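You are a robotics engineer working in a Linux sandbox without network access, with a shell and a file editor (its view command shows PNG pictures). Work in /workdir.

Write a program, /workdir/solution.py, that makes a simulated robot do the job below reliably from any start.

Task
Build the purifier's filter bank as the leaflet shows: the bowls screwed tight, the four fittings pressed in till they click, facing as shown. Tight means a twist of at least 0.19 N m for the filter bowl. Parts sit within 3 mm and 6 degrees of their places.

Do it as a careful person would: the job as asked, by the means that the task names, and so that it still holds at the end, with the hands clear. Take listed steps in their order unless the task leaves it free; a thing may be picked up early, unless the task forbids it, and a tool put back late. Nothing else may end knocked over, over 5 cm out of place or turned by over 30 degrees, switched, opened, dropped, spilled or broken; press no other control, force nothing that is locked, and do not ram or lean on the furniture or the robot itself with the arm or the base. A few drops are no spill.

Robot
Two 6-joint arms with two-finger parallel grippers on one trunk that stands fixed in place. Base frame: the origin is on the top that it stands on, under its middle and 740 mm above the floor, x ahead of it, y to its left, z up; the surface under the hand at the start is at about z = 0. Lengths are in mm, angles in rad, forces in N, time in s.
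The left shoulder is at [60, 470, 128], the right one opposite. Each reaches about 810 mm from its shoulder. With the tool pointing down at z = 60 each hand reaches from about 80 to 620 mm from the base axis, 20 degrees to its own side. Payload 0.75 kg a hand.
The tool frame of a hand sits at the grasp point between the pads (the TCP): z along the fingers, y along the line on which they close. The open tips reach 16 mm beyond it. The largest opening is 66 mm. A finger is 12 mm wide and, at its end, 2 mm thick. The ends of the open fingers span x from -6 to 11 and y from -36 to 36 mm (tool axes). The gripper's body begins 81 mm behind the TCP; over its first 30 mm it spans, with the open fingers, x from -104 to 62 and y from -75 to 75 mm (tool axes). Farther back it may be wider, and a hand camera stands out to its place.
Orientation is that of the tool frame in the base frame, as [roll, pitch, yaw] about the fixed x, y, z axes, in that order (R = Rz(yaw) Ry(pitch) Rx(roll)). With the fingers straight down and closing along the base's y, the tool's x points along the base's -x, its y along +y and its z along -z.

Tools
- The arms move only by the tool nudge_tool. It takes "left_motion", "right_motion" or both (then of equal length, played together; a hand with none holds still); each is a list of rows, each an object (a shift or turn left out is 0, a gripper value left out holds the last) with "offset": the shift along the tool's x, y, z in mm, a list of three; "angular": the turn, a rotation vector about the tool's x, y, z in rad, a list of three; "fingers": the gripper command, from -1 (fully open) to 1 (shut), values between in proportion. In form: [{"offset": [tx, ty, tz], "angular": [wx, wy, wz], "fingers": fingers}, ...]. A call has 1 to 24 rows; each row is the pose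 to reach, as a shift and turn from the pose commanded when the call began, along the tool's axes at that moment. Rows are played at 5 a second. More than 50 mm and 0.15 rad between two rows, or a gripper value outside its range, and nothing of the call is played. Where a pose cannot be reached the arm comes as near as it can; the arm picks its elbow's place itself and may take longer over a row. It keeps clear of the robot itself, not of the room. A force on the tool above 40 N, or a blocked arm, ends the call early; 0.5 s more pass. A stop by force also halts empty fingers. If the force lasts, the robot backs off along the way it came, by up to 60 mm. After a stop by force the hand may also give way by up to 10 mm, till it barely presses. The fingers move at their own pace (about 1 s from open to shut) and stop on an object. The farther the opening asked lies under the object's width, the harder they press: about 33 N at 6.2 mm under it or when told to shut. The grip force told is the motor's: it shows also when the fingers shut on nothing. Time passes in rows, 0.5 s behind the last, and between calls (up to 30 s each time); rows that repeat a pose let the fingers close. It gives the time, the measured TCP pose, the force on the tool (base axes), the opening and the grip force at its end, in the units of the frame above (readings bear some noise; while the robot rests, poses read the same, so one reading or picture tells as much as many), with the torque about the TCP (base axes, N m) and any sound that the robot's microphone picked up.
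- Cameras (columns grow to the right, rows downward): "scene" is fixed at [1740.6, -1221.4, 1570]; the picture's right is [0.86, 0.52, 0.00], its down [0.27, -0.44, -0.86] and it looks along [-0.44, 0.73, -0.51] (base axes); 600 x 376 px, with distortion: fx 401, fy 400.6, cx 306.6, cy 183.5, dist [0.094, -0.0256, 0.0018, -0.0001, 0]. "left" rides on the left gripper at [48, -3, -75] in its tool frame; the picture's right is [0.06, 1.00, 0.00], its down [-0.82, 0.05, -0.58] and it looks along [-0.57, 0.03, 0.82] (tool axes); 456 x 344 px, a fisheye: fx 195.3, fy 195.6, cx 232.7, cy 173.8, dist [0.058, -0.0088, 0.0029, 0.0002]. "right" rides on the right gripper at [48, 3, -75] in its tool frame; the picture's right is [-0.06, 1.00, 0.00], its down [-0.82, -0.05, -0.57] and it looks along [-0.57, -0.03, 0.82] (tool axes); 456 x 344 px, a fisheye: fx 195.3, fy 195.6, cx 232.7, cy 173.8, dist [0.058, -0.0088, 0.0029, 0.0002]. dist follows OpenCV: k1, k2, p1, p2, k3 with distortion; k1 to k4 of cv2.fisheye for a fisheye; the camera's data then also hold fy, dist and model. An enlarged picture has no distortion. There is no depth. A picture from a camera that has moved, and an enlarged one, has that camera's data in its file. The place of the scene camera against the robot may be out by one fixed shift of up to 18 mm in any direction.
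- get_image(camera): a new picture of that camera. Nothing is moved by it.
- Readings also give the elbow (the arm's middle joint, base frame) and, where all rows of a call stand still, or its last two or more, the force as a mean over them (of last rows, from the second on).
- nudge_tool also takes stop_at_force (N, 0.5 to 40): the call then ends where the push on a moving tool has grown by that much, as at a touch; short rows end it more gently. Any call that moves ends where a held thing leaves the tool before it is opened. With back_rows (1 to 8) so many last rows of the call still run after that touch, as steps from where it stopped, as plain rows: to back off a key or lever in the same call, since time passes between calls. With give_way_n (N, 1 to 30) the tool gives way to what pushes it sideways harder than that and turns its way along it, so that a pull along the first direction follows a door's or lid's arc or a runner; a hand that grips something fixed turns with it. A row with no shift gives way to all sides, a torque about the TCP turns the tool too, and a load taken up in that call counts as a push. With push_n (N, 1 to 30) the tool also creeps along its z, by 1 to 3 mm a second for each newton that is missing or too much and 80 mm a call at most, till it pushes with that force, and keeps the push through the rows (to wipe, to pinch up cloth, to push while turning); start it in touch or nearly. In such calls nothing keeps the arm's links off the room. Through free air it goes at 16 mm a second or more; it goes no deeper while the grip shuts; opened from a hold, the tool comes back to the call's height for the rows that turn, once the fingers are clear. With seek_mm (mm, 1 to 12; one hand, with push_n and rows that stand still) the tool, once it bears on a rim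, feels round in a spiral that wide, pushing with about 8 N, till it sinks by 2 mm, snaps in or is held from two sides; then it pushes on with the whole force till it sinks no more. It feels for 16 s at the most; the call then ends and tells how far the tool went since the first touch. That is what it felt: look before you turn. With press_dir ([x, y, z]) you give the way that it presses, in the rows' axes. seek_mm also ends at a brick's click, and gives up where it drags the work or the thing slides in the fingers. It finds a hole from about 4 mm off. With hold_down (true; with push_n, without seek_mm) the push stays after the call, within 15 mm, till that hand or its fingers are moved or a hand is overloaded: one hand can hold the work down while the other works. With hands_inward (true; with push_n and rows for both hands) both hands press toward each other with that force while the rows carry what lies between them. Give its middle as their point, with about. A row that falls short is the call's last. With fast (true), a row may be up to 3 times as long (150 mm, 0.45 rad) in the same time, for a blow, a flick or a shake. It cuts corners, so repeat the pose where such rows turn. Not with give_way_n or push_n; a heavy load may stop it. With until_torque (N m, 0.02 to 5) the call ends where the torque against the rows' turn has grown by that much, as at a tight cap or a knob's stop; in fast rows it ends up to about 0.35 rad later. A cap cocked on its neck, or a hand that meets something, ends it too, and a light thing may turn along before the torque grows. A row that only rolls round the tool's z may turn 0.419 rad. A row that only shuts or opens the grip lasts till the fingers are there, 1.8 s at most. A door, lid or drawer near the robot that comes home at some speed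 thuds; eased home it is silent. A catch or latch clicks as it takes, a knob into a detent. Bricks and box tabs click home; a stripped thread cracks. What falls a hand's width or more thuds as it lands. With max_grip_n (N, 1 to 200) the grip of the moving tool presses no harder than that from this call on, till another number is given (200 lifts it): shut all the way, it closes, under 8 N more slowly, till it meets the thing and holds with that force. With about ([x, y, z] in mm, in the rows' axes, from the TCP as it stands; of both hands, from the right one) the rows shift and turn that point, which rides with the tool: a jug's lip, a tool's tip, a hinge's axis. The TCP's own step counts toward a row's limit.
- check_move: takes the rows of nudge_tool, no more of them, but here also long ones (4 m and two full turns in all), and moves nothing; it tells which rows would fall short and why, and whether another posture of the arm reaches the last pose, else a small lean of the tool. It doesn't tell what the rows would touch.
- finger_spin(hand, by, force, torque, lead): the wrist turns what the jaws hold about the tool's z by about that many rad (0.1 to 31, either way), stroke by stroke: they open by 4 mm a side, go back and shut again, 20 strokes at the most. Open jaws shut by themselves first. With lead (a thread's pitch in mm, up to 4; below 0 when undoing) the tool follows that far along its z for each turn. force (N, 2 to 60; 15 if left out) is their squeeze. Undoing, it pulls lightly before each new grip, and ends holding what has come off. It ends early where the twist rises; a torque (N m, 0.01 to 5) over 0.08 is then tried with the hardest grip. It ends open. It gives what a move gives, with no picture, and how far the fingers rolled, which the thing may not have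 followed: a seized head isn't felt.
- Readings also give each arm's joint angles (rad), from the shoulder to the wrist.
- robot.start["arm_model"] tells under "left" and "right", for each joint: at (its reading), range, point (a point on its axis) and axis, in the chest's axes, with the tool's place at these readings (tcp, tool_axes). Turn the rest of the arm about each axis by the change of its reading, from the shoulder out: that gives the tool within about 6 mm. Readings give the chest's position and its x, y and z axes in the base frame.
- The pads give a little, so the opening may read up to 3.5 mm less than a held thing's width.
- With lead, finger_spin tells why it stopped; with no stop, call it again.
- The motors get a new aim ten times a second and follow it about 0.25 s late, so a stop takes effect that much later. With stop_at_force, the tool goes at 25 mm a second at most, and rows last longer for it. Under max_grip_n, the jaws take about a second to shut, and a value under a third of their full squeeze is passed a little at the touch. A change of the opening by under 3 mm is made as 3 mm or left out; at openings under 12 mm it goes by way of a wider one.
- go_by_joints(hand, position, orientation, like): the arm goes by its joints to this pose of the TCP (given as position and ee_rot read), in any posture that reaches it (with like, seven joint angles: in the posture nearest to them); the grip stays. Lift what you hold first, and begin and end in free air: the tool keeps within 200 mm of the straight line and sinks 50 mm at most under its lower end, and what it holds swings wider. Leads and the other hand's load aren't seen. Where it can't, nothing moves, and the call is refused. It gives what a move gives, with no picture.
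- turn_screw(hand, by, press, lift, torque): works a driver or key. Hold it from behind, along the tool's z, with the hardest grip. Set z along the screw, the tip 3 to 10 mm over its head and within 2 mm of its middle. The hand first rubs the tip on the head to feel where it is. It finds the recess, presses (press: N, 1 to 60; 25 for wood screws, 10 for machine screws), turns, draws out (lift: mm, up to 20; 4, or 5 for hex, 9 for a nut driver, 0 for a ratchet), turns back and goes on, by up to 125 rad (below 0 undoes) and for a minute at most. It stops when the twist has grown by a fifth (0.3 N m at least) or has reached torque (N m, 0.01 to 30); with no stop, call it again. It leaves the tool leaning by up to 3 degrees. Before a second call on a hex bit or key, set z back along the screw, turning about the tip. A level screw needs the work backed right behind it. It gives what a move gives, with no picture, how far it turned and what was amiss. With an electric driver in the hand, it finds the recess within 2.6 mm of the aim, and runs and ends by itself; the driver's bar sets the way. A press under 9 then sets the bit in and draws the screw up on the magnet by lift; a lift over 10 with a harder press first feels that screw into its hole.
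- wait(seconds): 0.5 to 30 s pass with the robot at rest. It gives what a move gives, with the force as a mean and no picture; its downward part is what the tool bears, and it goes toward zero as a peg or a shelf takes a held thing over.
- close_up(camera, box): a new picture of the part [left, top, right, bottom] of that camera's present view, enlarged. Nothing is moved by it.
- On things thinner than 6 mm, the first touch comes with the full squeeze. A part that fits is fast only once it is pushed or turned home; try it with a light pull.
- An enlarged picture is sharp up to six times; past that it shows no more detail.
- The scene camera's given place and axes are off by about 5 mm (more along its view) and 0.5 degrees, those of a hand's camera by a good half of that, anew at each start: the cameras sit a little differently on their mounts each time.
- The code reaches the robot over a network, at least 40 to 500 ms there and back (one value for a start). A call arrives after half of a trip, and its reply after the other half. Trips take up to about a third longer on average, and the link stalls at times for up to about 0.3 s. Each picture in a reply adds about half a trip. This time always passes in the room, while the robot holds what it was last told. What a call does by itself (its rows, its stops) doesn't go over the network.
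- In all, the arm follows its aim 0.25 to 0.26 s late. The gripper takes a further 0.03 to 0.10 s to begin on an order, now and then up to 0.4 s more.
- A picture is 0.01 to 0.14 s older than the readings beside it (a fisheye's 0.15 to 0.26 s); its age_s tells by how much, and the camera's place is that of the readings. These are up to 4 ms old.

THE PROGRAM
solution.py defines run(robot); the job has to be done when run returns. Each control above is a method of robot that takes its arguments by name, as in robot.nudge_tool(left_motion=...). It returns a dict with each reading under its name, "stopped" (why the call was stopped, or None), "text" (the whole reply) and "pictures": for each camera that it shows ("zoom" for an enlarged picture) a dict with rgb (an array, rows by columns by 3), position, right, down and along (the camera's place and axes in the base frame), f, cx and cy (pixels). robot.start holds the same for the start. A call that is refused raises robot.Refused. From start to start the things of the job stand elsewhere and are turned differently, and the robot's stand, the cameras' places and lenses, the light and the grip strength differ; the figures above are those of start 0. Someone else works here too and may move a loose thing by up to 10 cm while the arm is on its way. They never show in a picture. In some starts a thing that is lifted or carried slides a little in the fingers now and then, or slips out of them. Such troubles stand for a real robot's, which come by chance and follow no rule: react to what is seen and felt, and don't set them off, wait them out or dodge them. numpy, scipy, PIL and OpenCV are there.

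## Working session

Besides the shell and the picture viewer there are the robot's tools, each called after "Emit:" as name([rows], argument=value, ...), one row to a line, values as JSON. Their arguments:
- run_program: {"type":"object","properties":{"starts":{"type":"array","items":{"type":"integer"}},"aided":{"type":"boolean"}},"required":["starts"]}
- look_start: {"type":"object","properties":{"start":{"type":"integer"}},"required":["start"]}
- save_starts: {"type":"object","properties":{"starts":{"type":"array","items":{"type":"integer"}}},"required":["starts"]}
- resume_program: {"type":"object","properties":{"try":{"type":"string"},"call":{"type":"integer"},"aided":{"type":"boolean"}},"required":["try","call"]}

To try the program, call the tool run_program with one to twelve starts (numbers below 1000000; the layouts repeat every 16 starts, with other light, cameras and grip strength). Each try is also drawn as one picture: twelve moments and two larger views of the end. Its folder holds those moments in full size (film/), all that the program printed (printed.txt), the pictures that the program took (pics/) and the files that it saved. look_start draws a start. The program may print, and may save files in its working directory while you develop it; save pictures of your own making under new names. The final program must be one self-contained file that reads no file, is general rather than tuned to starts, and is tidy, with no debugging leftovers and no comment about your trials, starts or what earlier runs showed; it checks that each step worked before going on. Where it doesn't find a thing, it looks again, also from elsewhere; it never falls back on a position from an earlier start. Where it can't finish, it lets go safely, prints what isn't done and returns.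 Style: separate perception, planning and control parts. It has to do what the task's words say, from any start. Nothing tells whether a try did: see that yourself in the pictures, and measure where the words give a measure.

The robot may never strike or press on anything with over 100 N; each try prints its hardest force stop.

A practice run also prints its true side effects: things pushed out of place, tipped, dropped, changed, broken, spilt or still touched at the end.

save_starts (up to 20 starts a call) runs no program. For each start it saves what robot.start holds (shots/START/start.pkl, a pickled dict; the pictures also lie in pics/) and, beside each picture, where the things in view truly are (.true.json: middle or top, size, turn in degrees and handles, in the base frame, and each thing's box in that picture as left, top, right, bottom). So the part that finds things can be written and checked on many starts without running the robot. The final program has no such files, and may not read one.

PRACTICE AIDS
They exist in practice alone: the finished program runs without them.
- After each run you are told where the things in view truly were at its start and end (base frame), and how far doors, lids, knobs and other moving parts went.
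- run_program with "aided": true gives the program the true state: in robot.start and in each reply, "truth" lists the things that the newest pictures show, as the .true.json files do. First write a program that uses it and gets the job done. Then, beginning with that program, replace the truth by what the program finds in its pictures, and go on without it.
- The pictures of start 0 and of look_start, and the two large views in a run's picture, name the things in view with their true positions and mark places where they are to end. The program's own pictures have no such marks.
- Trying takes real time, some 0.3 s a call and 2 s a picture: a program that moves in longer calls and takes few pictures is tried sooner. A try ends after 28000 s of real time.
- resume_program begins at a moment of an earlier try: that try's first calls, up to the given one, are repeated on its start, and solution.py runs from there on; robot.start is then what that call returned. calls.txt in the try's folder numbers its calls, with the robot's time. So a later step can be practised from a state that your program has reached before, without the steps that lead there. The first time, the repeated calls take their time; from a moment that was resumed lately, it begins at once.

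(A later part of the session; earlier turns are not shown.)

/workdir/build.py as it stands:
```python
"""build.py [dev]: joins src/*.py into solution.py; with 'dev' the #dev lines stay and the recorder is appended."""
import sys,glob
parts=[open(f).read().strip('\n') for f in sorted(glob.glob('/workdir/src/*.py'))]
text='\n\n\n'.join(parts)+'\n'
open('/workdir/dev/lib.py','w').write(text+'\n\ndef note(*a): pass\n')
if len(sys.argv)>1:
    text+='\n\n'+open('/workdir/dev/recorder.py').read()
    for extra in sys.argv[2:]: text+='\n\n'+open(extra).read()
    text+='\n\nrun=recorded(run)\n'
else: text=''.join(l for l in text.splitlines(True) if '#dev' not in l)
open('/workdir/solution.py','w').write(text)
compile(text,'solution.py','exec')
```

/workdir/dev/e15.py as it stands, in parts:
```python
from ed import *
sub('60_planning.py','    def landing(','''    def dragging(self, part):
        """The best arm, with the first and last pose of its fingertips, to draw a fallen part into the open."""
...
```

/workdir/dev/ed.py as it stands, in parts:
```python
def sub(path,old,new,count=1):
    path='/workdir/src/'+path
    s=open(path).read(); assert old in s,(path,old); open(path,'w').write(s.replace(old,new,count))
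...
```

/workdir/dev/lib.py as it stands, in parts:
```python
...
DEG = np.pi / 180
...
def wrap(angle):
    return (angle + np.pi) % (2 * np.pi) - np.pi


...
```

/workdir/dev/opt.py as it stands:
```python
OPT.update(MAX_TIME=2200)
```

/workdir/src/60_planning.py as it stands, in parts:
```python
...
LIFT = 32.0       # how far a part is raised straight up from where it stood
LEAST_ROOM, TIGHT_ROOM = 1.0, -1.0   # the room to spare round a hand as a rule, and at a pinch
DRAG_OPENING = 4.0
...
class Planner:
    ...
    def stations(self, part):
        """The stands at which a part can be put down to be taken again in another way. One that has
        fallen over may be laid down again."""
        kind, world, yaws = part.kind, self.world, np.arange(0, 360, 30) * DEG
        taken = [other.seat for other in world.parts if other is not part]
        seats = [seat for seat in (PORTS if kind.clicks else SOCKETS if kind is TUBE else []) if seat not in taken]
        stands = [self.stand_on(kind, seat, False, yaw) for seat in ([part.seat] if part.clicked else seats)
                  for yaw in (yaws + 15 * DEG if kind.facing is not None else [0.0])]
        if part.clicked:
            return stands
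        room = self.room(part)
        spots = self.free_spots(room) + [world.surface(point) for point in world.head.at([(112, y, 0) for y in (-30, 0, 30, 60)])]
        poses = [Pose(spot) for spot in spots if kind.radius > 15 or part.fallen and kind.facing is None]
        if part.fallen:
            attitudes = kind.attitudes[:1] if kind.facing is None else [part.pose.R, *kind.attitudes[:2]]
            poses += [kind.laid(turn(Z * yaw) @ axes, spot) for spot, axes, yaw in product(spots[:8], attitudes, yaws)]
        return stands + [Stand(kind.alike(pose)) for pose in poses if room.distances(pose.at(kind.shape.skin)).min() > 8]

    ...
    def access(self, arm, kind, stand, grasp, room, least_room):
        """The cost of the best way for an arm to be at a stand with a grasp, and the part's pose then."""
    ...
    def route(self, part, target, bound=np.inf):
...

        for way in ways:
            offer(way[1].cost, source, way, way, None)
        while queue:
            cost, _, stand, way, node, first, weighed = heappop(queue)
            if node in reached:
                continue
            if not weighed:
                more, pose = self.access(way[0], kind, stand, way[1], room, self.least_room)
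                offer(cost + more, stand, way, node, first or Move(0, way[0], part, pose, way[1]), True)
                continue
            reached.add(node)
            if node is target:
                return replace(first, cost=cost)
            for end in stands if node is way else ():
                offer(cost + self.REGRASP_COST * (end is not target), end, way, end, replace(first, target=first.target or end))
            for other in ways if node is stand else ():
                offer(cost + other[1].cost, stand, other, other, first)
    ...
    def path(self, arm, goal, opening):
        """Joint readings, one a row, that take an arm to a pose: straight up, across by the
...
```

```bash
cd /workdir && cat src/24_things.py
```

```text
# --------------------------------------------------------------------------------------
# The head, the leaflet and the parts
# --------------------------------------------------------------------------------------

# The head's frame has its origin on the table, x toward the ports and y from IN to OUT.
SOCKETS = [(-17.0, y) for y in (-82.0, 0.0, 82.0)]
PORTS = [(46.1, y) for y in (-123.0, -41.0, 41.0, 123.0)]
DECK, COLLAR_TOP, PEG_TOP, PORT_TOP = 24.0, 40.0, 47.0, 38.2
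CARTRIDGE_TOP, TUBE_TOP, CAP_TOP = 113.3, 121.0, 127.0
WALL_X, WALL_TOP = -66.5, 47.0
TRAY_HALF, TRAY_TOP, TRAY_RIM, HOLDER_FLOOR = np.array([132.0, 122.0]), 4.0, 13.0, 6.0
LOOSE = 31.0   # the height of the foot of a fitting or bowl that stands loosely on its seat
PERCH = 118.0  # that of a seal that has just been set onto its tube
SLID = 34.0    # that of a seal that has been slid down as far as the fingers go beside it
THREAD_START, PITCH = 32.5, 3.0
DIAL = np.array([9.4, 0.0, 42.0])


def head_shape():
    shape = Shape(spots=[(x, y, DECK) for x in (20, 55) for y in (-82, 0, 82)])
    shape.line((62.5, -135, DECK), (62.5, 135, DECK))
    shape.block((-66, 66), (-150, 150), (0, DECK)).block((WALL_X - 2, WALL_X + 2), (-150, 150), (0, WALL_TOP))
    for xy in SOCKETS:
        shape.rim(COLLAR_TOP, 32.8, xy).rim(COLLAR_TOP, 27.55, xy).pillar(DECK, COLLAR_TOP, 32.8, xy)
        shape.rim(PEG_TOP, 3.75, xy).wall(38, 44, 5.54, xy).solid(DECK, PEG_TOP - 1.5, 5.5, xy)
    for xy in PORTS:
        shape.rim(PORT_TOP, 4.87, xy).rim(PORT_TOP, 10.35, xy).solid(DECK, PORT_TOP, 10.35, xy)
    return shape


def leaflet_shape():
    """A board that leans back from its front edge, which is the frame's y axis, over a flat base."""
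    board = np.array([[0, -210, 1], [0, 210, 1], [-133, 210, 269], [-133, -210, 269]], float)
    back = np.array([[-193, -210, 1], [-193, 210, 1]], float)
    shape = Shape(blocks=[np.vstack([board, back])], spots=list(0.93 * board + 0.07 * board.mean(0)), spacing=14.0)
    for a, b in zip([*board, *back], [*np.roll(board, 1, axis=0), *board[:2]]):
        shape.line(a, b)
    return shape


def tray_shape():
    """A tray's rim. As an obstacle it is a little lower than it is, since a fingertip may rest on it."""
    shape = Shape(spots=[(x, y, TRAY_TOP) for x in (-100, -50, 0, 50, 100) for y in (-90, 0, 90)], spacing=12.0)
    for x, y in (TRAY_HALF, -TRAY_HALF):
        shape.line((-0.9 * x, y, TRAY_RIM), (0.9 * x, y, TRAY_RIM)).block((-x, x), (y - 3, y + 3), (0, TRAY_RIM - 3))
        shape.line((x, -0.9 * y, TRAY_RIM), (x, 0.9 * y, TRAY_RIM)).block((x - 3, x + 3), (-y, y), (0, TRAY_RIM - 3))
    return shape


def sleeve(height, radius, bore, chamfer):
    """A hollow cylinder whose bore is chamfered at both ends."""
    shape = Shape().wall(1, height - 1, radius).solid(chamfer + 0.3, height - chamfer - 0.3, radius - 0.1)
    return shape.rim(0.6, radius).rim(height - 0.6, radius).rim(chamfer, bore).rim(height - chamfer, bore)


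def bowl_shape():
    shape = Shape().rim(0, 25.6).wall(1, 15, 25.6).rim(15, 29).rim(19, 29).wall(72, 107, 26.1)
    shape.grain = [point for z in (27, 40, 53, 66) for point in circle(Z * z, Z, 22, 7)]
    shape.spots = [point for z in (33, 70, 102) for point in circle(Z * z, Z, 20, 6)]
    return shape.rim(108, 26.1).rim(112, 22.2).solid(1, 107, 25.4).solid(15.3, 18.7, 28.8).pillar(0, 111, 26)


def stem():
    return Shape(spacing=3.0).drum((0, 0, 1.1), (0, 0, 12.8), 4.67)


def elbow_shape():
    """An elbow whose branch points along x."""
    shape = stem().drum((0, 0, 12.8), (0, 0, 36), 8.0).rim(38, 6.0).drum((21.5, 0, 29), (23.1, 0, 29), 6.05)
    root, end = np.array([[4.0, 0, 29], [20.5, 0, 29]])
    shape.rims += [(end, X, 7.5), (end + 2.6 * X, X, 2.9)]
    shape.walls.append((root, end, 7.5))
    shape.solids.append((root, end - 0.3 * X, 7.4))
    return shape


def gauge_shape():
    """A gauge whose dial faces along x."""
    shape = stem().drum((-7, 0, 42), (8.1, 0, 42), 19.0).solid(12.8, 24, 6.4)
    shape.rims += [(np.array([-9.0, 0, 42]), X, 17.0), (DIAL, X, 17.0)]
    return shape


@dataclass(eq=False)
class Kind:
    """A kind of thing. A part's frame has its origin at the middle of its foot, z up."""

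    name: str
    shape: Shape
    colour: str
    height: float = 0.0
    radius: float = 100.0
    grasps: list = ()
    entries: tuple = ()      # the heights at which its foot passes onto or into something
    home: float = 0.0        # the height of its foot in its seat
    push: float = 0.0        # the most force in N with which it is pressed home
    facing: float = None     # the yaw that it has in its seat, unless it is round
    clicks: bool = False
    reversible: bool = False
    spare_grasps: list = ()  # for when it has fallen over
    tumbles: tuple = ((90, 0),)   # how it may lie then: its tilt and its roll about itself, in degrees
    trim: tuple = ()         # further pairs of a colour and points that show it

    @property
    def middle(self):
        return Z * self.height / 2

    def alike(self, pose):
        """The poses that cannot be told from this one."""
        ends = [pose]
        if self.reversible and pose.axis[2] < 0.7:
            ends.append(pose @ Pose(2 * self.middle, turn(X * np.pi)))
        yaws = np.arange(-180, 180, 10) * DEG if self.facing is None else [0.0]
        return [end @ upright((0, 0, 0), yaw) for end in ends for yaw in yaws]

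    def faces_right(self, pose, tolerance=25 * DEG):
        return self.facing is None or abs(wrap(pose.yaw - self.facing)) < tolerance

    def laid(self, axes, point):
        """Its pose with some axes when it rests on a level surface, its middle over a point of that."""
        return Pose(point - axes @ self.middle * [1, 1, 0] - Z * (self.shape.skin @ axes.T)[:, 2].min(), axes)

    @property
    def attitudes(self):
        """The axes with which it may lie."""
        return [turn(Y * tilt * DEG) @ turn(Z * roll * DEG) for tilt, roll in self.tumbles]


def is_upright(pose):
    return pose.axis[2] > np.cos(10 * DEG)


STEEP, SLANTED = (5, 15, 25, 33, 40), (5, 15, 25, 35, 45, 55)
# The leans with which a thing that lies is stood up, turned round, and stood on its head or laid down from that.
RIGHTING, ACROSS, INVERTING = (-55, -45, -40, 50, 55, 65), (-110, -90, -70, 70, 90, 110), (-140, -130, 130, 140, 175)
ALL_ROUND = RIGHTING + ACROSS + INVERTING
BY_THE_STEM = tip_grasps((0, 0, 5), 9.3, range(0, 360, 30), (-115, -90, 90, 115), (11.0,))


def rod(name, shape, colour, height, radius, top, entries, home, push):
    """A long part that is the same either way up."""
    pads = (9.5, 13.5) if radius < 15 else (4.0, 9.5)
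    spare = (tip_grasps((0, 0, top), 2 * radius, [0], RIGHTING + ACROSS, pads)
             + tip_grasps((0, 0, 0.55 * height), 2 * radius, [0], RIGHTING + ACROSS, pads))
    return Kind(name, shape, colour, height, radius, grasps((0, 0, top), 2 * radius, [0], SLANTED + (-25, -45), 4.0),
                entries, home, push, reversible=True, spare_grasps=spare)


def cartridge(name, colour):
    return rod(f"{name} cartridge", sleeve(79, 19.1, 9.85, 1.65), colour, 79, 19, 64, (TUBE_TOP,), 34.3, 25.0)


def fitting(name, shape, colour, height, radius, ways, facing, **more):
    return Kind(name, shape, colour, height, radius, ways, (PORT_TOP,), 26.0, 34.0, facing, clicks=True, **more)


def elbow(name, colour, facing):
    spare = (tip_grasps((7.5, 0, 29), 31, (-90, 90), ALL_ROUND) + tip_grasps((0, 0, 28), 16, (0, 180), ALL_ROUND)
             + tip_grasps((16, 0, 29), 15, (-90, 90), (-90, -65, 65, 90), axes=turn(Y * np.pi / 2))
             + tip_grasps((0, 0, 19), 38, (-90, 90), (-115, -90, -65, 65, 90, 115), (10.0,), turn(Y * np.pi / 2))
             + BY_THE_STEM)
    tumbles = (*((90, roll) for roll in (90, -90, 120, -120, 150, -150, 180, 55, -55, 0)), (180, 0))
    return fitting(name, elbow_shape(), colour, 38, 8, ELBOW_GRASPS, facing, spare_grasps=spare, tumbles=tumbles)


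# To slide the head, the open fingers straddle its back wall, or its outer bowls once these are tight.
WALL_FORKS = [grasp for y, skew in product((-138, -122, -108, 108, 122, 138), (0, -15, 15))
              for grasp in grasps((WALL_X, y, 40), 15, [skew - 90 * np.sign(y)], (-25, -10, 5, 15, 25, 35), 8.0,
                                  cost=abs(skew) / 30)]
BOWL_FORKS = [grasp for (x, y), skew in product(SOCKETS[::2], (0, 15, 30))
              for grasp in grasps((x, y, 120), 63, [(skew - 90) * np.sign(y)], (5, 15, 25, 35, 45), 6.0, cost=skew / 30)]
ELBOW_GRASPS = (grasps((1, 0, 29), 16, (0, 180), (-40, -25, -10) + SLANTED, 6.0, 16.5)
                + grasps((7.5, 0, 29), 31, (-90, 90), (-45, 15, 45), 9.0, 16.5, 2.0))
GAUGE_GRASPS = (grasps((0, 0, 45), 17, (-90, 90), (-40, -25, -10) + SLANTED, 6.0)
                + grasps((0, 0, 42), 38, (0, 180), (-45, -10) + SLANTED[:-1], 9.0, cost=0.3)
                + rim_grasps((0, 0, 42), 38, (90, 100, 110, 120), (15, 25, 35, 45, 50), 9.5, 0.6))
STOPPER_GRASPS = grasps((0, 0, 24), 18, [0], SLANTED + (40, 50, -15, -40, -45, -50), 8.0, 16.5)
# A seal is carried by its wall. It is tight on its tube: it is slid down by its rim, which
# keeps it square, and pressed home with the fingertips.
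SEAL_GRASPS = [grasp for y, lean in product((-12.1, 12.1), STEEP)
               for grasp in grasps((0.11 * lean, y, 7), 7.8, [0], [lean], above=4.3)]
SEAL_SLIDES, SEAL_PRESSES = corner_grasps((-4.5, 0, -1.5), 32), corner_grasps((0.8, 0, 9.3), 23)

HEAD = Kind("filter head", head_shape(), "white")
LEAFLET = Kind("leaflet", leaflet_shape(), "white")
TRAY = Kind("tray", tray_shape(), "grey")
HOLDER, PEG = Shape().drum((0, 0, -2), (0, 0, 12.3), 9.0), Shape().solid(0, 22, 5.5)
EITHER_END = ((90, 0), (180, 0))
TUBE = rod("core tube", sleeve(96, 8.9, 5.85, 0.95), "grey", 96, 9, 80, (PEG_TOP,), 25.0, 15.0)
SEAL = Kind("rubber seal", sleeve(9.3, 16, 9.6, 1.35), "red", 9.3, 16, SEAL_GRASPS, (TUBE_TOP,), 25.0, 34.0,
            reversible=True, spare_grasps=[grasp for y in (-12.1, 12.1)
                                           for grasp in tip_grasps((0, y, 8), 7.8, [0], RIGHTING, (13.5,))])
SEDIMENT, CARBON, MINERAL = cartridge("sediment", "white"), cartridge("carbon", "black"), cartridge("mineral", "blue")
CAP = Kind("end cap", Shape().drum((0, 0, 0.4), (0, 0, 12.9), 17).rim(14, 15.7).rim(0, 9.5), "green", 14, 17,
           grasps((0, 0, 9), 34, [0], STEEP, above=3.5), (TUBE_TOP,), CARTRIDGE_TOP, 25.0,
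           spare_grasps=tip_grasps((0, 0, 7), 34, [0], ALL_ROUND, (11.0,)), tumbles=EITHER_END)
BOWL = Kind("filter bowl", bowl_shape(), "clear", 112, 26, grasps((0, 0, 96), 53, [0], SLANTED + (-25, -45), 4.0),
            (CAP_TOP, CARTRIDGE_TOP, COLLAR_TOP), 25.0, tumbles=EITHER_END,
            spare_grasps=(tip_grasps((0, 0, 90), 53, [0], RIGHTING + ACROSS, (3.0,))
                          + tip_grasps((0, 0, 7), 51, [0], ACROSS + INVERTING, (9.5,))))
INLET, OUTLET = elbow("blue inlet elbow", "blue", -np.pi / 2), elbow("yellow outlet elbow", "yellow", np.pi / 2)
GAUGE = fitting("pressure gauge", gauge_shape(), "black", 61, 8.5, GAUGE_GRASPS, 0.0,
                spare_grasps=(tip_grasps((0, 0, 42), 38, (0, 180), RIGHTING + ACROSS)
                              + tip_grasps((0, 0, 44), 17, (-90, 90), RIGHTING + ACROSS, (6.0, 13.5)) + BY_THE_STEM),
                tumbles=((90, 0), (90, 180), (70, 90), (70, -90)),
                trim=[("yellow", np.vstack([circle(Z * z, Z, 2.5, 4) for z in (5, 11, 17)]))])
STOPPER = fitting("red stopper", stem().drum((0, 0, 13.45), (0, 0, 28.55), 9.05).rim(29.4, 7.3), "red", 29.4, 9,
                  STOPPER_GRASPS, None, spare_grasps=tip_grasps((0, 0, 22), 18, [0], ALL_ROUND),
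                  tumbles=EITHER_END)

TRAYS = [(TUBE, SEAL, INLET, OUTLET, GAUGE, STOPPER), (SEDIMENT, CARBON, MINERAL, CAP, BOWL)]   # left, right
# The leaflet's steps. Within a step the seat that is farthest from the parts' tray comes first.
STEPS = ([(TUBE, xy) for xy in SOCKETS] + [(SEAL, xy) for xy in SOCKETS]
         + list(zip((MINERAL, CARBON, SEDIMENT), SOCKETS[::-1]))
         + [(CAP, xy) for xy in SOCKETS[::-1]] + [(BOWL, xy) for xy in SOCKETS[::-1]]
         + [(INLET, PORTS[0]), (OUTLET, PORTS[3]), (GAUGE, PORTS[1]), (STOPPER, PORTS[2])])


@dataclass(eq=False)
class Part:
    """One part. Its pose is in the base frame while it is loose, in the head's while it is on
    a seat, and None while it is held or not found; then it is likely to be near some point. It is
    done once it was felt and seen to be home."""

    kind: Kind
    pose: Pose = None
    seat: tuple = None
    done: bool = False
    near: np.ndarray = None
    clicked: bool = False    # a fitting was heard to click home
    turned: float = 0.0      # how far a bowl has been screwed down
    misses: tuple = ()       # the tool's poses, about its middle, at which it could not be gripped

    @property
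    def fallen(self):
        return bool(self.pose) and not self.seat and not is_upright(self.pose)

    @property
    def centred(self):
        """Whether its foot is on its seat, and not beside that."""
        return bool(self.seat) and np.linalg.norm(self.pose.p[:2] - self.seat) < 6.5

    def accept(self, tolerance):
        """Counts it as done if it stands and faces as it should, no more than so far over its home."""
        self.done = (self.centred and self.pose.axis[2] > np.cos(7 * DEG) and self.kind.faces_right(self.pose, 4 * DEG)
                     and self.pose.p[2] < self.kind.home + tolerance)
        if self.done:
            self.pose = upright((*self.seat, self.kind.home), self.pose.yaw)


@dataclass
class Load:
    """A held part, its pose in the tool's frame, its width between the jaws, and if that pose was seen."""

    part: Part
    hold: Pose
    width: float
    seen: bool = False


class World:
    """Where everything is believed to be."""

    def __init__(self):
        self.head, self.leaflet = None, None
        self.parts = [Part(kind) for kind, _ in STEPS]
        self.holders = []     # the pegs and holders on the trays
        self.trays = []

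    def surface(self, point):
        """The point of the table, or of a tray's floor, under a point."""
        on_tray = any(np.all(np.abs(tray.local(point)[:2]) < TRAY_HALF) for tray in self.trays)
        return np.r_[point[:2], TRAY_TOP * on_tray]

    def pose_of(self, part):
        return self.head @ part.pose if part.seat else part.pose

    def set(self, part, pose, seat=None):
        part.pose, part.seat = self.head.inverse() @ pose if seat else pose, seat

    @staticmethod
    def lose(part, near):
        part.pose, part.seat, part.done, part.near, part.turned = None, None, False, near, 0.0

    def seat_under(self, point, reach):
        return next((seat for seat in SOCKETS + PORTS if np.linalg.norm(self.head.local(point)[:2] - seat) < reach), None)

    def part_on(self, seat, kind):
        return next((part for part in self.parts if part.seat == seat and part.kind is kind), None)

    def is_done(self, kind, seat):
        return any(part.done for part in self.parts if part.seat == seat and part.kind is kind)

    def body_of(self, part):
        return Body(part.kind.shape, self.pose_of(part))

    def part_bodies(self, but=None):
        return [self.body_of(part) for part in self.parts if part.pose and part is not but] + self.holders

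    def fixtures(self):
        things = [(HEAD, self.head), (LEAFLET, self.leaflet)] + [(TRAY, tray) for tray in self.trays]
        return [Body(kind.shape, pose) for kind, pose in things if pose]

    def bodies(self, but=None):
        return self.fixtures() + self.part_bodies(but)

    def with_head_at(self, pose):
        moved = copy(self)
        moved.head = pose
        return moved
```

```bash
cd /workdir && cat dev/fake.py | head -150; cat dev/ed.py
```

```text
"""runs the whole job against a kinematic fake: fake.py start.."""
import sys,time,pickle,types,os
sys.path[:0]=['/workdir','/workdir/dev']
import lib
from lib import *
from tools import load
np.set_printoptions(suppress=True,linewidth=200,precision=1)
class Fake:
    class Refused(Exception): pass
    def __init__(s,k):
        s.start=load(k); s.r=dict(s.start); s.t=0; s.calls=0; s.pics=0; s.least={}
        s.kin={d:Kinematics(np.add(s.start['chest position'],s.start['arm_model'][d]['point'][1])) for d in ('left','right')}
        s.cmd={d:Pose(s.r[d+'_position'],Rotation.from_euler('xyz',s.r[d+'_ee_rot']).as_matrix()) for d in s.kin}
        s.q={d:s.kin[d].inverse(s.cmd[d]) for d in s.kin}
    def to(s,d,pose):
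        s.cmd[d]=pose; aim=s.kin[d].inverse(pose)+Arm.SAG
        assert s.kin[d].stretch(pose)<604,('reach',s.kin[d].stretch(pose))
        s.q[d]=np.clip(s.q[d],aim-Arm.BAND,aim+Arm.BAND); p=s.kin[d].forward(s.q[d])
        s.r[d+'_position']=p.p; s.r[d+'_ee_rot']=Rotation.from_matrix(p.R).as_euler('xyz')
    def reply(s,dt): s.t+=dt; s.calls+=1; s.r.update(stopped=None,time=s.t); return dict(s.r)
    def go_by_joints(s,hand,position,orientation): s.to(hand,Pose(position,Rotation.from_euler('xyz',orientation).as_matrix())); return s.reply(2)
    def nudge_tool(s,**k):
        for d in s.kin:
            base=s.cmd[d]; last=base
            for row in k.get(d+'_motion',[]):
                p=base@Pose(row['offset'],turn(row['angular'])); tw=last.twist_to(p); last=p
                assert np.linalg.norm(tw[:3])<50 and np.linalg.norm(tw[3:])<.15
                s.to(d,p); n=len(k[d+'_motion'])
                if 'fingers' in row: s.r[d+'_grip_width']=33*(1-row['fingers']) or s.width-1.3
        return s.reply(.8+.2*n)
def main(k):
    robot=Fake(k); job=Job(robot); w=job.world; d=pickle.load(open(f'/workdir/dev/world{k}.pkl','rb')); sc=job.scout
    def calib():
        w.head=Pose(*d['head'])
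        for a in job.arms: a.travel(parking(a))
    def survey():
        w.leaflet=Pose(*d['leaflet'])
        for n,p,R in d['parts']: next(x for x in w.parts if x.kind.name==n and x.pose is None).pose=Pose(p,R)
        sc.tracker.note_holders(); w.trays=[Pose(np.median([x.pose.p for x in w.parts if x.kind in ks],axis=0)*[1,1,0]) for ks in ((SEAL,),(SEDIMENT,CARBON,MINERAL))]
    rng=np.random.default_rng(k+int(os.environ.get('DROP',0)))
    def tumble(part):
        kind=part.kind; room=job.planner.room(part); home=part.pose.p if part.pose else part.near
        while True:
            R=turn(Z*rng.uniform(0,6.3))@kind.attitudes[rng.integers(min(2,len(kind.attitudes)))]
            pose=kind.laid(R,w.surface(home+np.r_[rng.normal(0,45,2),0]))
            if room.distances(pose.at(kind.shape.skin)).min()>0.5 and pose.p[0]<w.trays[0].p[0]+130: return w.set(part,pose)
    sc.hunt=tumble
    if 'DROP' in os.environ:
        wt=job.work_through; seen=set(); pers=job.persist
        def pers2(what,action,*a,**kw):
            if what.startswith('fitting'):
                free=[p for p in w.parts if p.kind is a[0] and not p.seat]
                if len(free)==1 and a[0] not in seen: seen.add(a[0]); tumble(free[0])
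            return pers(what,action,*a,**kw)
        job.persist=pers2
    def pic(r):
        def f(*a,**k): robot.pics+=1; robot.t+=.5; return r(*a)
        return f
    sc.calibrate=calib; sc.survey=survey; sc.see_head=pic(lambda *a:w.head); sc.see_part=pic(lambda *a:True); sc.check_load=pic(lambda *a:None)
    take=job.fitter.take; tighten=job.fitter.tighten; count=[0]
    def take2(m,s): robot.width=m.grasp.width; take(m,s)
    def tighten2(p): robot.width=53; count[0]=p; tighten(p)
    job.fitter.take=take2; job.fitter.tighten=tighten2
    def twist(self): return .7 if count[0].turned>915*DEG else .05
    Arm.twist=property(twist)
    def push(self,goal,most): self.lower(goal); return True
    Descent.push=push; Descent.slide=lambda self,goal,force,most: self.lower(goal)
    down=job.fitter.push_down
    def down2(m): robot.width=32; down(m); m.part.done=True; m.part.pose=upright((*m.part.seat,25))
    job.fitter.push_down=down2
    path=job.planner.path
    def path2(arm,goal,op):
        qs=path(arm,goal,op); room=job.planner.room_with_other_arm(arm)
        c=[room.clearance(arm,arm.model.tool(q),max(op,arm.opening),load=arm.load) for q in qs]
        if min(c)<min(c[0],c[-1],12)-1.5 or min(c)<3 or len(qs)>45: print('   path',arm.side,len(qs),'clear',round(min(c),1),round(c[0],1),round(c[-1],1),last[0])
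        return qs
    job.planner.path=path2; last=[None]
    def note(*a):
        if a[0].startswith('==='): last[0]=a[1:3]
        if VERB and a[0].startswith(('MOVE','slide','===','stroke','PUSH')) or a[0] in('DRAG',) or a[0] in('MOVE','PUSH') and a[1]>(5 if 'DROP' not in os.environ else 25): print(last[0],*a)
    lib.note=note; t=time.time()
    try: job.prepare(); job.build()
    except (Trouble,Hopeless) as e: print('GIVE UP',last[0],e)
    job.tidy_up(); job.report(); print(k,'sim',round(robot.t),'calls',robot.calls,'pics',robot.pics,'cpu',round(time.time()-t),flush=True)
for k in sys.argv[1:]:
    VERB=k.endswith('v'); main(int(k.strip('v')))
def sub(path,old,new,count=1):
    path='/workdir/src/'+path
    s=open(path).read(); assert old in s,(path,old); open(path,'w').write(s.replace(old,new,count))
def between(path,a,b,new):
    path='/workdir/src/'+path
    s=open(path).read(); i=s.index(a); j=s.index(b,i) if b else len(s); open(path,'w').write(s[:i]+new+s[j:])
```

```bash
cd /workdir && cat src/70_scout.py
```

```text
# ======================================================================================
# Skills: getting about and looking
# ======================================================================================

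# The views of the head from which an arm is calibrated: distance, heading, lean and roll.
CALIBRATION_VIEWS = [(230, 0.5, 0.15, 0.2), (190, 0.7, 0.55, 0.0), (190, 0.0, 0.75, 0.6),
                     (130, -0.3, 0.3, -0.3), (130, -0.1, 0.1, 0.9), (130, 0.6, 0.3, -0.6)]
SPARE_VIEWS = [(250, 0.0, 0.3, 0.0), (200, 0.4, 0.4, 0.5), (160, 0.2, 0.5, -0.4), (160, 0.3, 0.2, 0.4)]
HEAD_GUESS = upright((460, 0, 0))
HEAD_CORNERS = [(x, y, COLLAR_TOP) for x in (-55, 60) for y in (-135, 135)]
USUAL_CAST = np.array([0.0, 0.0, -0.02])   # the tint of the head's white for which the colours are told apart
TRAY_PLACES = [(400, 260), (560, 260), (560, 450), (400, 470)]
SEARCH_PLACES = [(x, y, 0) for x in (330, 470, 610) for y in range(-600, 601, 200)]


class Scout:
    """Takes the hands to where they have to be, and looks through their cameras."""

    def __init__(self, world, arms):
        self.world, self.arms = world, arms
        self.planner, self.tracker = Planner(world, arms), Tracker(world)

    # -- getting about -------------------------------------------------------------------

    def transfer(self, arm, goal, opening=None):
        arm.follow(self.planner.path(arm, goal, opening or 0), rest=2, opening=opening)
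        if not arm.in_step:
            arm.travel(goal)

    def park(self, arm):
        if np.linalg.norm(arm.tool.p - parking(arm).p) > 40:
            self.transfer(arm, parking(arm))

    def go(self, arm, goal, opening=None):
        """Takes one hand to a pose, with the other one out of its way."""
        self.park(self.planner.other(arm))
        self.transfer(arm, goal, opening)

    def go_to_see(self, arm, target, *way):
        """Points a hand at a target, if there is room for that."""
        tool = viewpoint(arm, target, *way)
        if self.planner.room().clearance(arm, tool, FULL_OPENING, load=arm.load) < 7:
            return False
        with suppress(Trouble):
            self.go(arm, tool, None if arm.load else FULL_OPENING)
            return True
        return False

    # -- the first look round ------------------------------------------------------------

    def calibrate(self):
        """Finds the head, and from several views of it the errors of both arms."""
        sightings = []
        for arm in self.arms:
            arm.travel(Pose((350, arm.sign * 430, 300), tool_axes(0, 0.1)))
        for arm in self.arms:
            casts = []
            for way in CALIBRATION_VIEWS + SPARE_VIEWS:
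                if len(casts) < len(CALIBRATION_VIEWS):
                    self.sight_head(arm, way, sightings, casts)
            if len(casts) < 4:
                raise Trouble(f"the {arm.side} hand does not find the filter head")
            arm.cast = np.median(casts, axis=0) - USUAL_CAST
            note('cast', arm.side, (100 * arm.cast).round())  #dev
            arm.move(Pose((350, arm.sign * 330, 280), tool_axes(-arm.sign * 0.4, 0.2)))

    def sight_head(self, arm, way, sightings, casts):
        """Adds what one more view of the head tells about an arm and its camera."""
        head = self.world.head or HEAD_GUESS
        arm.move(viewpoint(arm, head.at(Z * COLLAR_TOP), *way), rest=2)
        view = arm.look(head.at(HEAD_CORNERS), 15 if casts else 45)
        body, fit = uncertain(HEAD.shape, head, 4, 4, 4, 0.02, 0.02, 0.02), Fit()
        if len(casts) >= 2:
            fit = fit_body(view, body, (), (14, 10, 6, 4, 3))
        if not is_met(fit, 0.55):
            body, fit = find_head(view) or (body, fit)
        if is_met(fit, 0.5):
            sightings.append(Sighting.of(arm.model, view.q, view, body, fit))
            casts.append(colour_cast(view, body.pose))
            guess = self.world.head or upright(body.pose.p * [1, 1, 0], body.pose.yaw)
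            self.world.head = calibrate([other.model for other in self.arms], sightings, guess)[0]
            note('calib', arm.side, fit.count, round(fit.share, 2), self.world.head.p, round(self.world.head.yaw / DEG, 1))  #dev

    def survey(self):
        """Looks at the leaflet and over both trays."""
        views = {}
        for arm in self.arms:
            tools = [Pose((420, arm.sign * 330, 300), tool_axes(-arm.sign * 1.9, 0.55))]
            tools += [viewpoint(arm, np.array([x, arm.sign * y, 0.0]), 290) for x, y in TRAY_PLACES]
            views[arm] = [self.wide_view(arm, tool) for tool in tools]
            arm.move(parking(arm), speed=Arm.FAST)
        self.tracker.find_leaflet([view for arm in self.arms for view in views[arm][:2]])
        for lean in (0.4, 0.7):
            if not self.world.leaflet:
                tools = [Pose((480, arm.sign * 280, 320), tool_axes(-arm.sign * 2.1, lean)) for arm in self.arms]
                self.tracker.find_leaflet([self.wide_view(arm, tool) for arm, tool in zip(self.arms, tools)])
        if not self.world.leaflet:
            raise Trouble("the leaflet is not found, so the arms cannot keep clear of it")
        for arm, kinds in zip(self.arms, TRAYS):
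            parts = [part for part in self.world.parts if part.kind in kinds]
            area = np.sort([[260, arm.sign * 100], [700, arm.sign * 620]], axis=0)
            self.tracker.find_parts(views[arm], parts, area)
            self.tracker.find_tray(views[arm], area + [[100, 100], [-80, -100]])
        self.tracker.note_holders()

    @staticmethod
    def wide_view(arm, tool):
        arm.move(tool, speed=230, rest=2)
        return arm.look()

    # -- looking again -------------------------------------------------------------------

    def hunt(self, part):
        """Searches for a missing part, beginning where it is likely to be."""
        near = np.array([470, 330 if part.kind in TRAYS[0] else -400, 0]) if part.near is None else part.near
        places = sorted(SEARCH_PLACES, key=lambda place: np.linalg.norm((place - near)[:2]))
        phantoms = []   # things that a search took for the part, and a close look did not
        if not self.search_seat(part, near) and not any(
                self.search_table(part, place, phantoms) for place in np.array([near * [1, 1, 0], *places], float)):
            raise Hopeless(f"the {part.kind.name} is not found")

    def search_seat(self, part, near):
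        """Whether a missing part sits on a seat over which it was lost."""
        world, kind = self.world, part.kind
        seat = world.seat_under(near, 30)
        if seat not in (PORTS if kind.clicks else SOCKETS) or world.part_on(seat, kind):
            return False
        part.pose, part.seat = upright((*seat, LOOSE if kind is BOWL or kind.clicks else kind.home), kind.facing or 0.0), seat
        if not self.look_round(self.arms[int(seat[1] < 0)], part, True):
            world.lose(part, near)
        return bool(part.pose)

    def search_table(self, part, place, phantoms):
        """Whether a missing part is found round a place, and stands up to a close look."""
        arm, views, near = self.arms[int(place[1] < 0)], [], part.near
        for way in ((-0.3, 0.2, 0.0), (0.5, 0.2, 0.5), (0.1, 0.1, 0.0), (0.8, 0.4, 0.0)):
            if len(views) < 2 and self.go_to_see(arm, place, 270, *way):
                views.append(arm.look())
        fixtures = Room([Body(HEAD.shape, self.world.head), Body(LEAFLET.shape, self.world.leaflet)])
        for _ in range(4 if views else 0):
            if not self.tracker.find_stray(views, part, [place[:2] - 130, place[:2] + 130], phantoms):
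                break
            if (fixtures.distances(part.pose.at(part.kind.shape.skin)).min() > -4
                    and self.make_out(arm, part) and self.look_round(arm, part)):
                return True
            phantoms.append(self.world.body_of(part))
            self.world.lose(part, near)
        return False

    def make_out(self, arm, part):
        """Whether a close look from one of two sides finds a part near where a search has put it."""
        middle, reach = part.pose.at(part.kind.middle), part.kind.height / 2 + part.kind.radius + 12
        sides = (other for other, heading in product((arm, self.planner.other(arm)), (0.6, -0.4, 0.1))
                 if self.go_to_see(other, middle, 110 + part.kind.height / 2, heading, 0.15))
        return any(self.tracker.make_out(other.look(circle(middle, Z, reach, 12), 6), part) for other in islice(sides, 2))

    def see_head(self, arm, seat=(0, 0)):
        """The head's pose as an arm sees it round a seat."""
        near = np.clip([(seat[0] + x, seat[1] + y, COLLAR_TOP) for x in (-85, 85) for y in (-95, 95)],
                       (-55, -140, 0), (65, 140, COLLAR_TOP))
        pose = self.tracker.follow_head(arm.look(self.world.head.at(near), 6), arm.load)
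        pose = pose or self.tracker.follow_head(arm.look(), arm.load)
        if not pose:
            raise HeadLost("the filter head is not where it was")
        return pose

    def refind_head(self):
        """Looks for the head from above, first where it was and then all over."""
        for arm, way in product(self.arms, SPARE_VIEWS[:2]):
            if self.go_to_see(arm, self.world.head.at(Z * 90), *way):
                view = arm.look(self.world.head.at(HEAD_CORNERS), 45)
                if self.tracker.follow_head(view, arm.load):
                    return
                old, found = self.world.head, find_head(view)
                self.world.head = upright(found[0].pose.p * [1, 1, 0], found[0].pose.yaw) if found else old
                if found and self.tracker.follow_head(view, arm.load):
                    return
                self.world.head = old
        raise Hopeless("the filter head is not found")

    def see_part(self, arm, part, anywhere=False):
        """Whether a part is where it is believed to be. The belief is refined if so."""
        head = self.see_head(arm, part.seat) if part.seat else None
        pose = self.world.pose_of(part)
        skin = pose.at(part.kind.shape.skin)
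        if part.seat and part.kind.facing is not None:
            skin = np.vstack([skin, circle(pose.at(Z * 30), Z, 22, 8)])
        rises = np.array([part.kind.home, part.kind.entries[0]]) - pose.p[2] if anywhere else (-5, 5)
        view = arm.look(np.vstack([skin + Z * rise for rise in rises]), 14)
        return self.tracker.follow_seated(view, head, part, anywhere) if part.seat else self.tracker.follow_loose(view, part)

    def look_round(self, arm, part, anywhere=False):
        """Whether a part is where it is believed to be, as seen from one of several sides."""
        on_tube, looks = part.kind is SEAL and bool(part.seat), 0
        middle = self.world.head.at((*part.seat, 85)) if on_tube else self.world.pose_of(part).at(part.kind.middle)
        for other, heading in product((arm, self.planner.other(arm)), (0.0, 0.7, -0.5)):
            if looks < 3 and self.go_to_see(other, middle, 110 + part.kind.height / 2, heading, 0.15):
                looks += 1
                if self.see_part(other, part, anywhere or on_tube):
                    return True
        return False

    def examine(self, arm, part):
        return self.see_part(arm, part) or self.look_round(arm, part)

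    def confirm(self, arm, part):
        """Makes sure that a part is where it is believed to be."""
        if not self.examine(arm, part):
            self.world.lose(part, self.world.pose_of(part).at(part.kind.middle))
            raise Trouble(f"the {part.kind.name} is not where it should be")

    def watch(self, arm, part):
        """Makes sure that a hand on its way to a part sees it, and much as it was."""
        before = part.pose
        if not self.see_part(arm, part):
            self.confirm(arm, part)
            raise Trouble(f"the {part.kind.name} was hard to see")
        if np.linalg.norm(before.twist_to(part.pose)[3:]) > 14 * DEG:
            raise Trouble(f"the {part.kind.name} has turned")

    def check_load(self, arm):
        """Sees how the held part lies in the hand."""
        load = arm.load
        seen = self.tracker.follow_load(arm.look((arm.tool @ load.hold).at(load.part.kind.shape.skin), 12), load)
        if not seen and not arm.grips(load.width):
            arm.load = None
            self.world.lose(load.part, arm.tool.p)
            raise Trouble(f"the {load.part.kind.name} has slipped out")
```

```bash
cd /workdir && export OMP_NUM_THREADS=1 && python3 build.py dev dev/opt.py && (DROP=1 timeout 500 python3 dev/fake.py 3v 2>&1 | grep -i -E "elbow|GIVE|built|Not done|sim" | head -50)
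```

```text
('blue inlet elbow', -123.0) === STEP blue inlet elbow -123.0 False
('blue inlet elbow', -123.0) slide from [454.9 -38.3   0. ] -1.8 to [415.  -38.3   0. ] 0.0
   path right 13 clear -1.3 119.3 -1.3 ('blue inlet elbow', -123.0)
('blue inlet elbow', -123.0) MOVE 24.3 left [591. 332.  12.] -> None hd/lean [-118, 0] w 15
('blue inlet elbow', -123.0) MOVE 10.4 left [270. 253.   8.] -> (46.1, -41.0) hd/lean [-120, -40] w 31
('blue inlet elbow', -123.0) MOVE 0.4 right [461. -79.  30.] -> (46.1, -123.0) hd/lean [15, 15] w 16
('blue inlet elbow', -123.0) === STEP blue inlet elbow -123.0 True
('blue inlet elbow', -123.0) MOVE 2.0 right [ 461. -161.   30.] -> (46.1, -123.0) hd/lean [106, 25] w 16
('yellow outlet elbow', 123.0) === STEP yellow outlet elbow 123.0 True
While fitting the yellow outlet elbow: there is no way to get the yellow outlet elbow to its seat.
('yellow outlet elbow', 123.0) MOVE 51.1 left [540. 153.  12.] -> None hd/lean [-51, 0] w 9.3
('yellow outlet elbow', 123.0) MOVE 37.4 left [498. 251.  12.] -> (46.1, 123.0) hd/lean [-96, 50] w 31
('yellow outlet elbow', 123.0) MOVE 36.2 left [461.  85.  30.] -> (46.1, 123.0) hd/lean [-135, 15] w 31
('yellow outlet elbow', 123.0) MOVE 36.2 left [461.  85.  30.] -> (46.1, 123.0) hd/lean [-135, 15] w 31
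('yellow outlet elbow', 123.0) MOVE 36.2 left [461.  85.  30.] -> (46.1, 123.0) hd/lean [-135, 15] w 31
('yellow outlet elbow', 123.0) MOVE 36.2 left [461.  85.  30.] -> (46.1, 123.0) hd/lean [-135, 15] w 31
('yellow outlet elbow', 123.0) MOVE 36.2 left [461.  85.  30.] -> (46.1, 123.0) hd/lean [-135, 15] w 31
('yellow outlet elbow', 123.0) MOVE 36.2 left [461.  85.  30.] -> (46.1, 123.0) hd/lean [-135, 15] w 31
('yellow outlet elbow', 123.0) MOVE 36.2 left [461.  85.  30.] -> (46.1, 123.0) hd/lean [-135, 15] w 31
('yellow outlet elbow', 123.0) MOVE 36.2 left [461.  85.  30.] -> (46.1, 123.0) hd/lean [-135, 15] w 31
('yellow outlet elbow', 123.0) MOVE 36.2 left [461.  85.  30.] -> (46.1, 123.0) hd/lean [-135, 15] w 31
('yellow outlet elbow', 123.0) MOVE 36.2 left [461.  85.  30.] -> (46.1, 123.0) hd/lean [-135, 15] w 31
('yellow outlet elbow', 123.0) MOVE 36.2 left [461.  85.  30.] -> (46.1, 123.0) hd/lean [-135, 15] w 31
('yellow outlet elbow', 123.0) MOVE 36.2 left [461.  85.  30.] -> (46.1, 123.0) hd/lean [-135, 15] w 31
('yellow outlet elbow', 123.0) MOVE 36.2 left [461.  85.  30.] -> (46.1, 123.0) hd/lean [-135, 15] w 31
GIVE UP ('yellow outlet elbow', 123.0) fitting the yellow outlet elbow does not work out
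Not done: yellow outlet elbow (port 4), pressure gauge (port 2), red stopper (port 3).
3 sim 1680 calls 829 pics 308 cpu 160
```

```bash
cd /workdir && export OMP_NUM_THREADS=1 && cat > /tmp/e.py <<'EOF'
import sys; sys.path.insert(0,'/workdir/dev')
from ed import *
sub('60_planning.py','''                  for yaw in (yaws + 15 * DEG if kind.facing is not None else [0.0])]
''','''                  for yaw in (yaws + 15 * DEG if kind.facing is not None else [0.0])
                  if seat != part.seat or kind.facing is not None and abs(wrap(yaw - part.pose.yaw)) > 20 * DEG]
''')
sub('60_planning.py','''                more, pose = self.access(way[0], kind, stand, way[1], room, self.least_room)
''','''                least_room = self.least_room if stand in (source, target) else max(self.least_room, 0.0)
                more, pose = self.access(way[0], kind, stand, way[1], room, least_room)
''')
EOF
python3 /tmp/e.py && python3 build.py dev dev/opt.py && (DROP=1 timeout 570 python3 dev/fake.py 3v 2>&1 | grep -i -E "outlet|stopper|gauge|GIVE|built|Not done|sim" | head -40) & (sleep 3; cd /workdir; OMP_NUM_THREADS=1 DROP=1 timeout 570 python3 dev/fake.py 13v 2>&1 | grep -i -E "outlet|stopper|gauge|GIVE|built|Not done|sim" | head -40 > /tmp/f13.txt); wait; cat /tmp/f13.txt
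```

```text
('pressure gauge', -41.0) === STEP pressure gauge -41.0 False
('pressure gauge', -41.0) MOVE 13.7 left [524. 237.  12.] -> (46.1, -41.0) hd/lean [-116, -25] w 38
('pressure gauge', -41.0) MOVE 0.6 right [461. -79.  30.] -> (46.1, -41.0) hd/lean [15, 25] w 17
('yellow outlet elbow', 123.0) === STEP yellow outlet elbow 123.0 True
While fitting the yellow outlet elbow: there is no way to get the yellow outlet elbow to its seat.
('yellow outlet elbow', 123.0) DRAG left [547.6 175.8  32.2] [524.9 198.5  32.2]
('yellow outlet elbow', 123.0) DRAG left [467.1 172.2  32.5] [467.1 204.2  32.5]
('yellow outlet elbow', 123.0) DRAG left [464.  163.1  32.5] [464.  195.1  32.5]
('yellow outlet elbow', 123.0) DRAG left [479.9 190.9  32.5] [492.2 220.5  32.5]
('yellow outlet elbow', 123.0) DRAG left [537.7 262.7  32.5] [508.1 274.9  32.5]
('yellow outlet elbow', 123.0) DRAG left [536.9 251.6  32.5] [504.9 251.6  32.5]
('yellow outlet elbow', 123.0) DRAG left [572.5 261.3  32.2] [540.5 261.3  32.2]
('yellow outlet elbow', 123.0) DRAG left [549.9 207.3  32.5] [520.3 195.1  32.5]
('yellow outlet elbow', 123.0) DRAG left [436.2 267.9  32.5] [465.8 280.1  32.5]
('yellow outlet elbow', 123.0) DRAG left [494.8 319.1  32.5] [494.8 287.1  32.5]
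('yellow outlet elbow', 123.0) DRAG left [493.5 339.2  32.5] [493.5 307.2  32.5]
('yellow outlet elbow', 123.0) DRAG left [522.4 326.9  32.5] [499.8 304.2  32.5]
('yellow outlet elbow', 123.0) DRAG left [391.9 295.3  32.5] [421.5 307.5  32.5]
('yellow outlet elbow', 123.0) DRAG left [418.2 301.8  32.5] [450.2 301.8  32.5]
('yellow outlet elbow', 123.0) DRAG left [447.3 304.4  32.5] [479.3 304.4  32.5]
GIVE UP ('yellow outlet elbow', 123.0) fitting the yellow outlet elbow does not work out
Not done: yellow outlet elbow (port 4), pressure gauge (port 2), red stopper (port 3).
3 sim 1568 calls 743 pics 230 cpu 467
('pressure gauge', -41.0) === STEP pressure gauge -41.0 False
While fitting the pressure gauge: there is no way to get the pressure gauge to its seat.
('pressure gauge', -41.0) MOVE 27.7 left [603. 475.   8.] -> None hd/lean [23, 0] w 9.3
('pressure gauge', -41.0) MOVE 11.9 left [268. 360.   8.] -> (46.1, 123.0) hd/lean [113, 50] w 38
   path left 54 clear 13.8 19.3 13.8 ('pressure gauge', -41.0)
('pressure gauge', -41.0) MOVE 1.0 left [481. 150.  30.] -> (46.1, -41.0) hd/lean [-45, 35] w 17
('yellow outlet elbow', 123.0) === STEP yellow outlet elbow 123.0 True
('yellow outlet elbow', 123.0) MOVE 26.5 left [579. 305.  12.] -> (46.1, 123.0) hd/lean [-97, 45] w 31
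While fitting the yellow outlet elbow: there is no way to get the yellow outlet elbow to its seat.
('yellow outlet elbow', 123.0) MOVE 32.4 left [481. 150.  30.] -> (46.1, 123.0) hd/lean [-135, 45] w 31
('yellow outlet elbow', 123.0) MOVE 20.3 left [481. 150.  30.] -> (46.1, 123.0) hd/lean [-165, -10] w 16
('yellow outlet elbow', 123.0) MOVE 3.7 left [481. 150.  30.] -> (46.1, 123.0) hd/lean [-135, 15] w 16
('pressure gauge', -41.0) === STEP pressure gauge -41.0 True
('pressure gauge', -41.0) MOVE 7.5 right [481. -14.  31.] -> (46.1, -41.0) hd/lean [106, -35] w 38
('red stopper', 41.0) === STEP red stopper 41.0 True
('red stopper', 41.0) MOVE 15.2 left [555. 280.  13.] -> None hd/lean [-74, 0] w 18
('red stopper', 41.0) MOVE 6.3 left [267. 325.   9.] -> (46.1, 41.0) hd/lean [-150, -35] w 18
The filter bank is built.
13 sim 1692 calls 814 pics 287 cpu 143
```

```bash
cd /workdir && export OMP_NUM_THREADS=1 && grep -n "TIGHT_ROOM" src/*.py && cat > /tmp/e.py <<'EOF'
import sys; sys.path.insert(0,'/workdir/dev')
from ed import *
sub('60_planning.py','max(self.least_room, 0.0)','max(self.least_room, TIGHT_ROOM + 1)')
sub('60_planning.py','LEAST_ROOM, TIGHT_ROOM = 1.0, -1.0 ','LEAST_ROOM, TIGHT_ROOM = 1.0, -2.0 ')
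EOF
python3 /tmp/e.py && echo "OPT.update(MAX_TIME=3000)" > dev/opt.py && python3 build.py dev dev/opt.py && (DROP=1 timeout 400 python3 dev/fake.py 3v 2>&1 | grep -i -E "outlet|stopper|GIVE|built|Not done|sim" | head -20) & (sleep 3; cd /workdir; OMP_NUM_THREADS=1 timeout 400 python3 dev/fake.py 0 2 5 6 14 15 2>&1 | cut -c1-150 | head -40 > /tmp/f13.txt); wait; cat /tmp/f13.txt
```

```text
src/60_planning.py:8:LEAST_ROOM, TIGHT_ROOM = 1.0, -1.0   # the room to spare round a hand as a rule, and at a pinch
src/60_planning.py:275:                                     for pose in (backed(tool), tool, tool.shifted(step))), TIGHT_ROOM)
src/60_planning.py:285:        options = [(*self.access(arm, load.part.kind, stand, grasp, room, TIGHT_ROOM), stand) for stand in stands]
src/90_job.py:69:            self.planner.least_room = TIGHT_ROOM
src/90_job.py:122:        elif parts[-1].fallen and self.planner.least_room == TIGHT_ROOM:
('yellow outlet elbow', 123.0) === STEP yellow outlet elbow 123.0 True
While fitting the yellow outlet elbow: there is no way to get the yellow outlet elbow to its seat.
('yellow outlet elbow', 123.0) MOVE 51.1 left [540. 153.  12.] -> None hd/lean [-51, 0] w 9.3
('yellow outlet elbow', 123.0) MOVE 37.4 left [498. 251.  12.] -> (46.1, 123.0) hd/lean [-96, 50] w 31
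('yellow outlet elbow', 123.0) MOVE 24.2 left [461.  85.  30.] -> (46.1, 123.0) hd/lean [-45, 5] w 16
('yellow outlet elbow', 123.0) MOVE 1.8 left [461.  85.  30.] -> (46.1, 123.0) hd/lean [-105, 25] w 16
('red stopper', 41.0) === STEP red stopper 41.0 True
While fitting the red stopper: there is no way to get the red stopper to its seat.
('red stopper', 41.0) MOVE 16.7 left [568. 109.   9.] -> (46.1, 41.0) hd/lean [-80, -36] w 18
   path left 50 clear 8.4 19.7 8.4 ('red stopper', 41.0)
The filter bank is built.
3 sim 1621 calls 769 pics 269 cpu 167
('blue inlet elbow', -123.0) MOVE 6.5 left [524. 362.   6.] -> (46.1, -123.0) hd/lean [-84, 55] w 16
   path right 21 clear 10.2 33.4 16.8 ('filter bowl', 82.0)
('red stopper', 41.0) MOVE 8.0 left [531. 190.   6.] -> (46.1, 41.0) hd/lean [-110, 55] w 18
The filter bank is built.
0 sim 1217 calls 616 pics 214 cpu 36
('mineral cartridge', 82.0) MOVE 7.4 right [ 520. -284.    4.] -> (-17.0, 82.0) hd/lean [110, 45] w 38
('pressure gauge', -41.0) MOVE 5.7 right [456. -17.  30.] -> (46.1, -41.0) hd/lean [106, -35] w 38
('red stopper', 41.0) MOVE 7.0 left [570. 241.   6.] -> (46.1, 41.0) hd/lean [-60, 40] w 18
The filter bank is built.
2 sim 1269 calls 635 pics 221 cpu 34
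('blue inlet elbow', -123.0) MOVE 6.4 left [614. 368.   6.] -> (46.1, -123.0) hd/lean [-87, 55] w 16
('pressure gauge', -41.0) MOVE 5.3 right [471. -69.  30.] -> (46.1, -41.0) hd/lean [116, 25] w 38
('red stopper', 41.0) MOVE 8.2 left [600. 197.   6.] -> (46.1, 41.0) hd/lean [-90, 55] w 18
The filter bank is built.
5 sim 1286 calls 642 pics 222 cpu 37
('blue inlet elbow', -123.0) MOVE 9.8 left [608. 409.   6.] -> (46.1, -41.0) hd/lean [-92, 35] w 16
('red stopper', 41.0) MOVE 6.9 left [587. 238.   6.] -> (46.1, 41.0) hd/lean [10, 40] w 18
The filter bank is built.
6 sim 1320 calls 661 pics 229 cpu 38
('red stopper', 41.0) MOVE 7.9 left [525. 194.   6.] -> (46.1, 41.0) hd/lean [-110, 55] w 18
The filter bank is built.
14 sim 1221 calls 615 pics 214 cpu 34
('mineral cartridge', 82.0) MOVE 6.4 right [ 516. -308.    4.] -> (-17.0, 82.0) hd/lean [90, -45] w 38
('pressure gauge', -41.0) MOVE 5.4 right [451. -16.  30.] -> (46.1, -41.0) hd/lean [116, 35] w 38
('red stopper', 41.0) MOVE 6.7 left [611. 259.   6.] -> (46.1, 41.0) hd/lean [10, 40] w 18
The filter bank is built.
15 sim 1281 calls 641 pics 220 cpu 39
```

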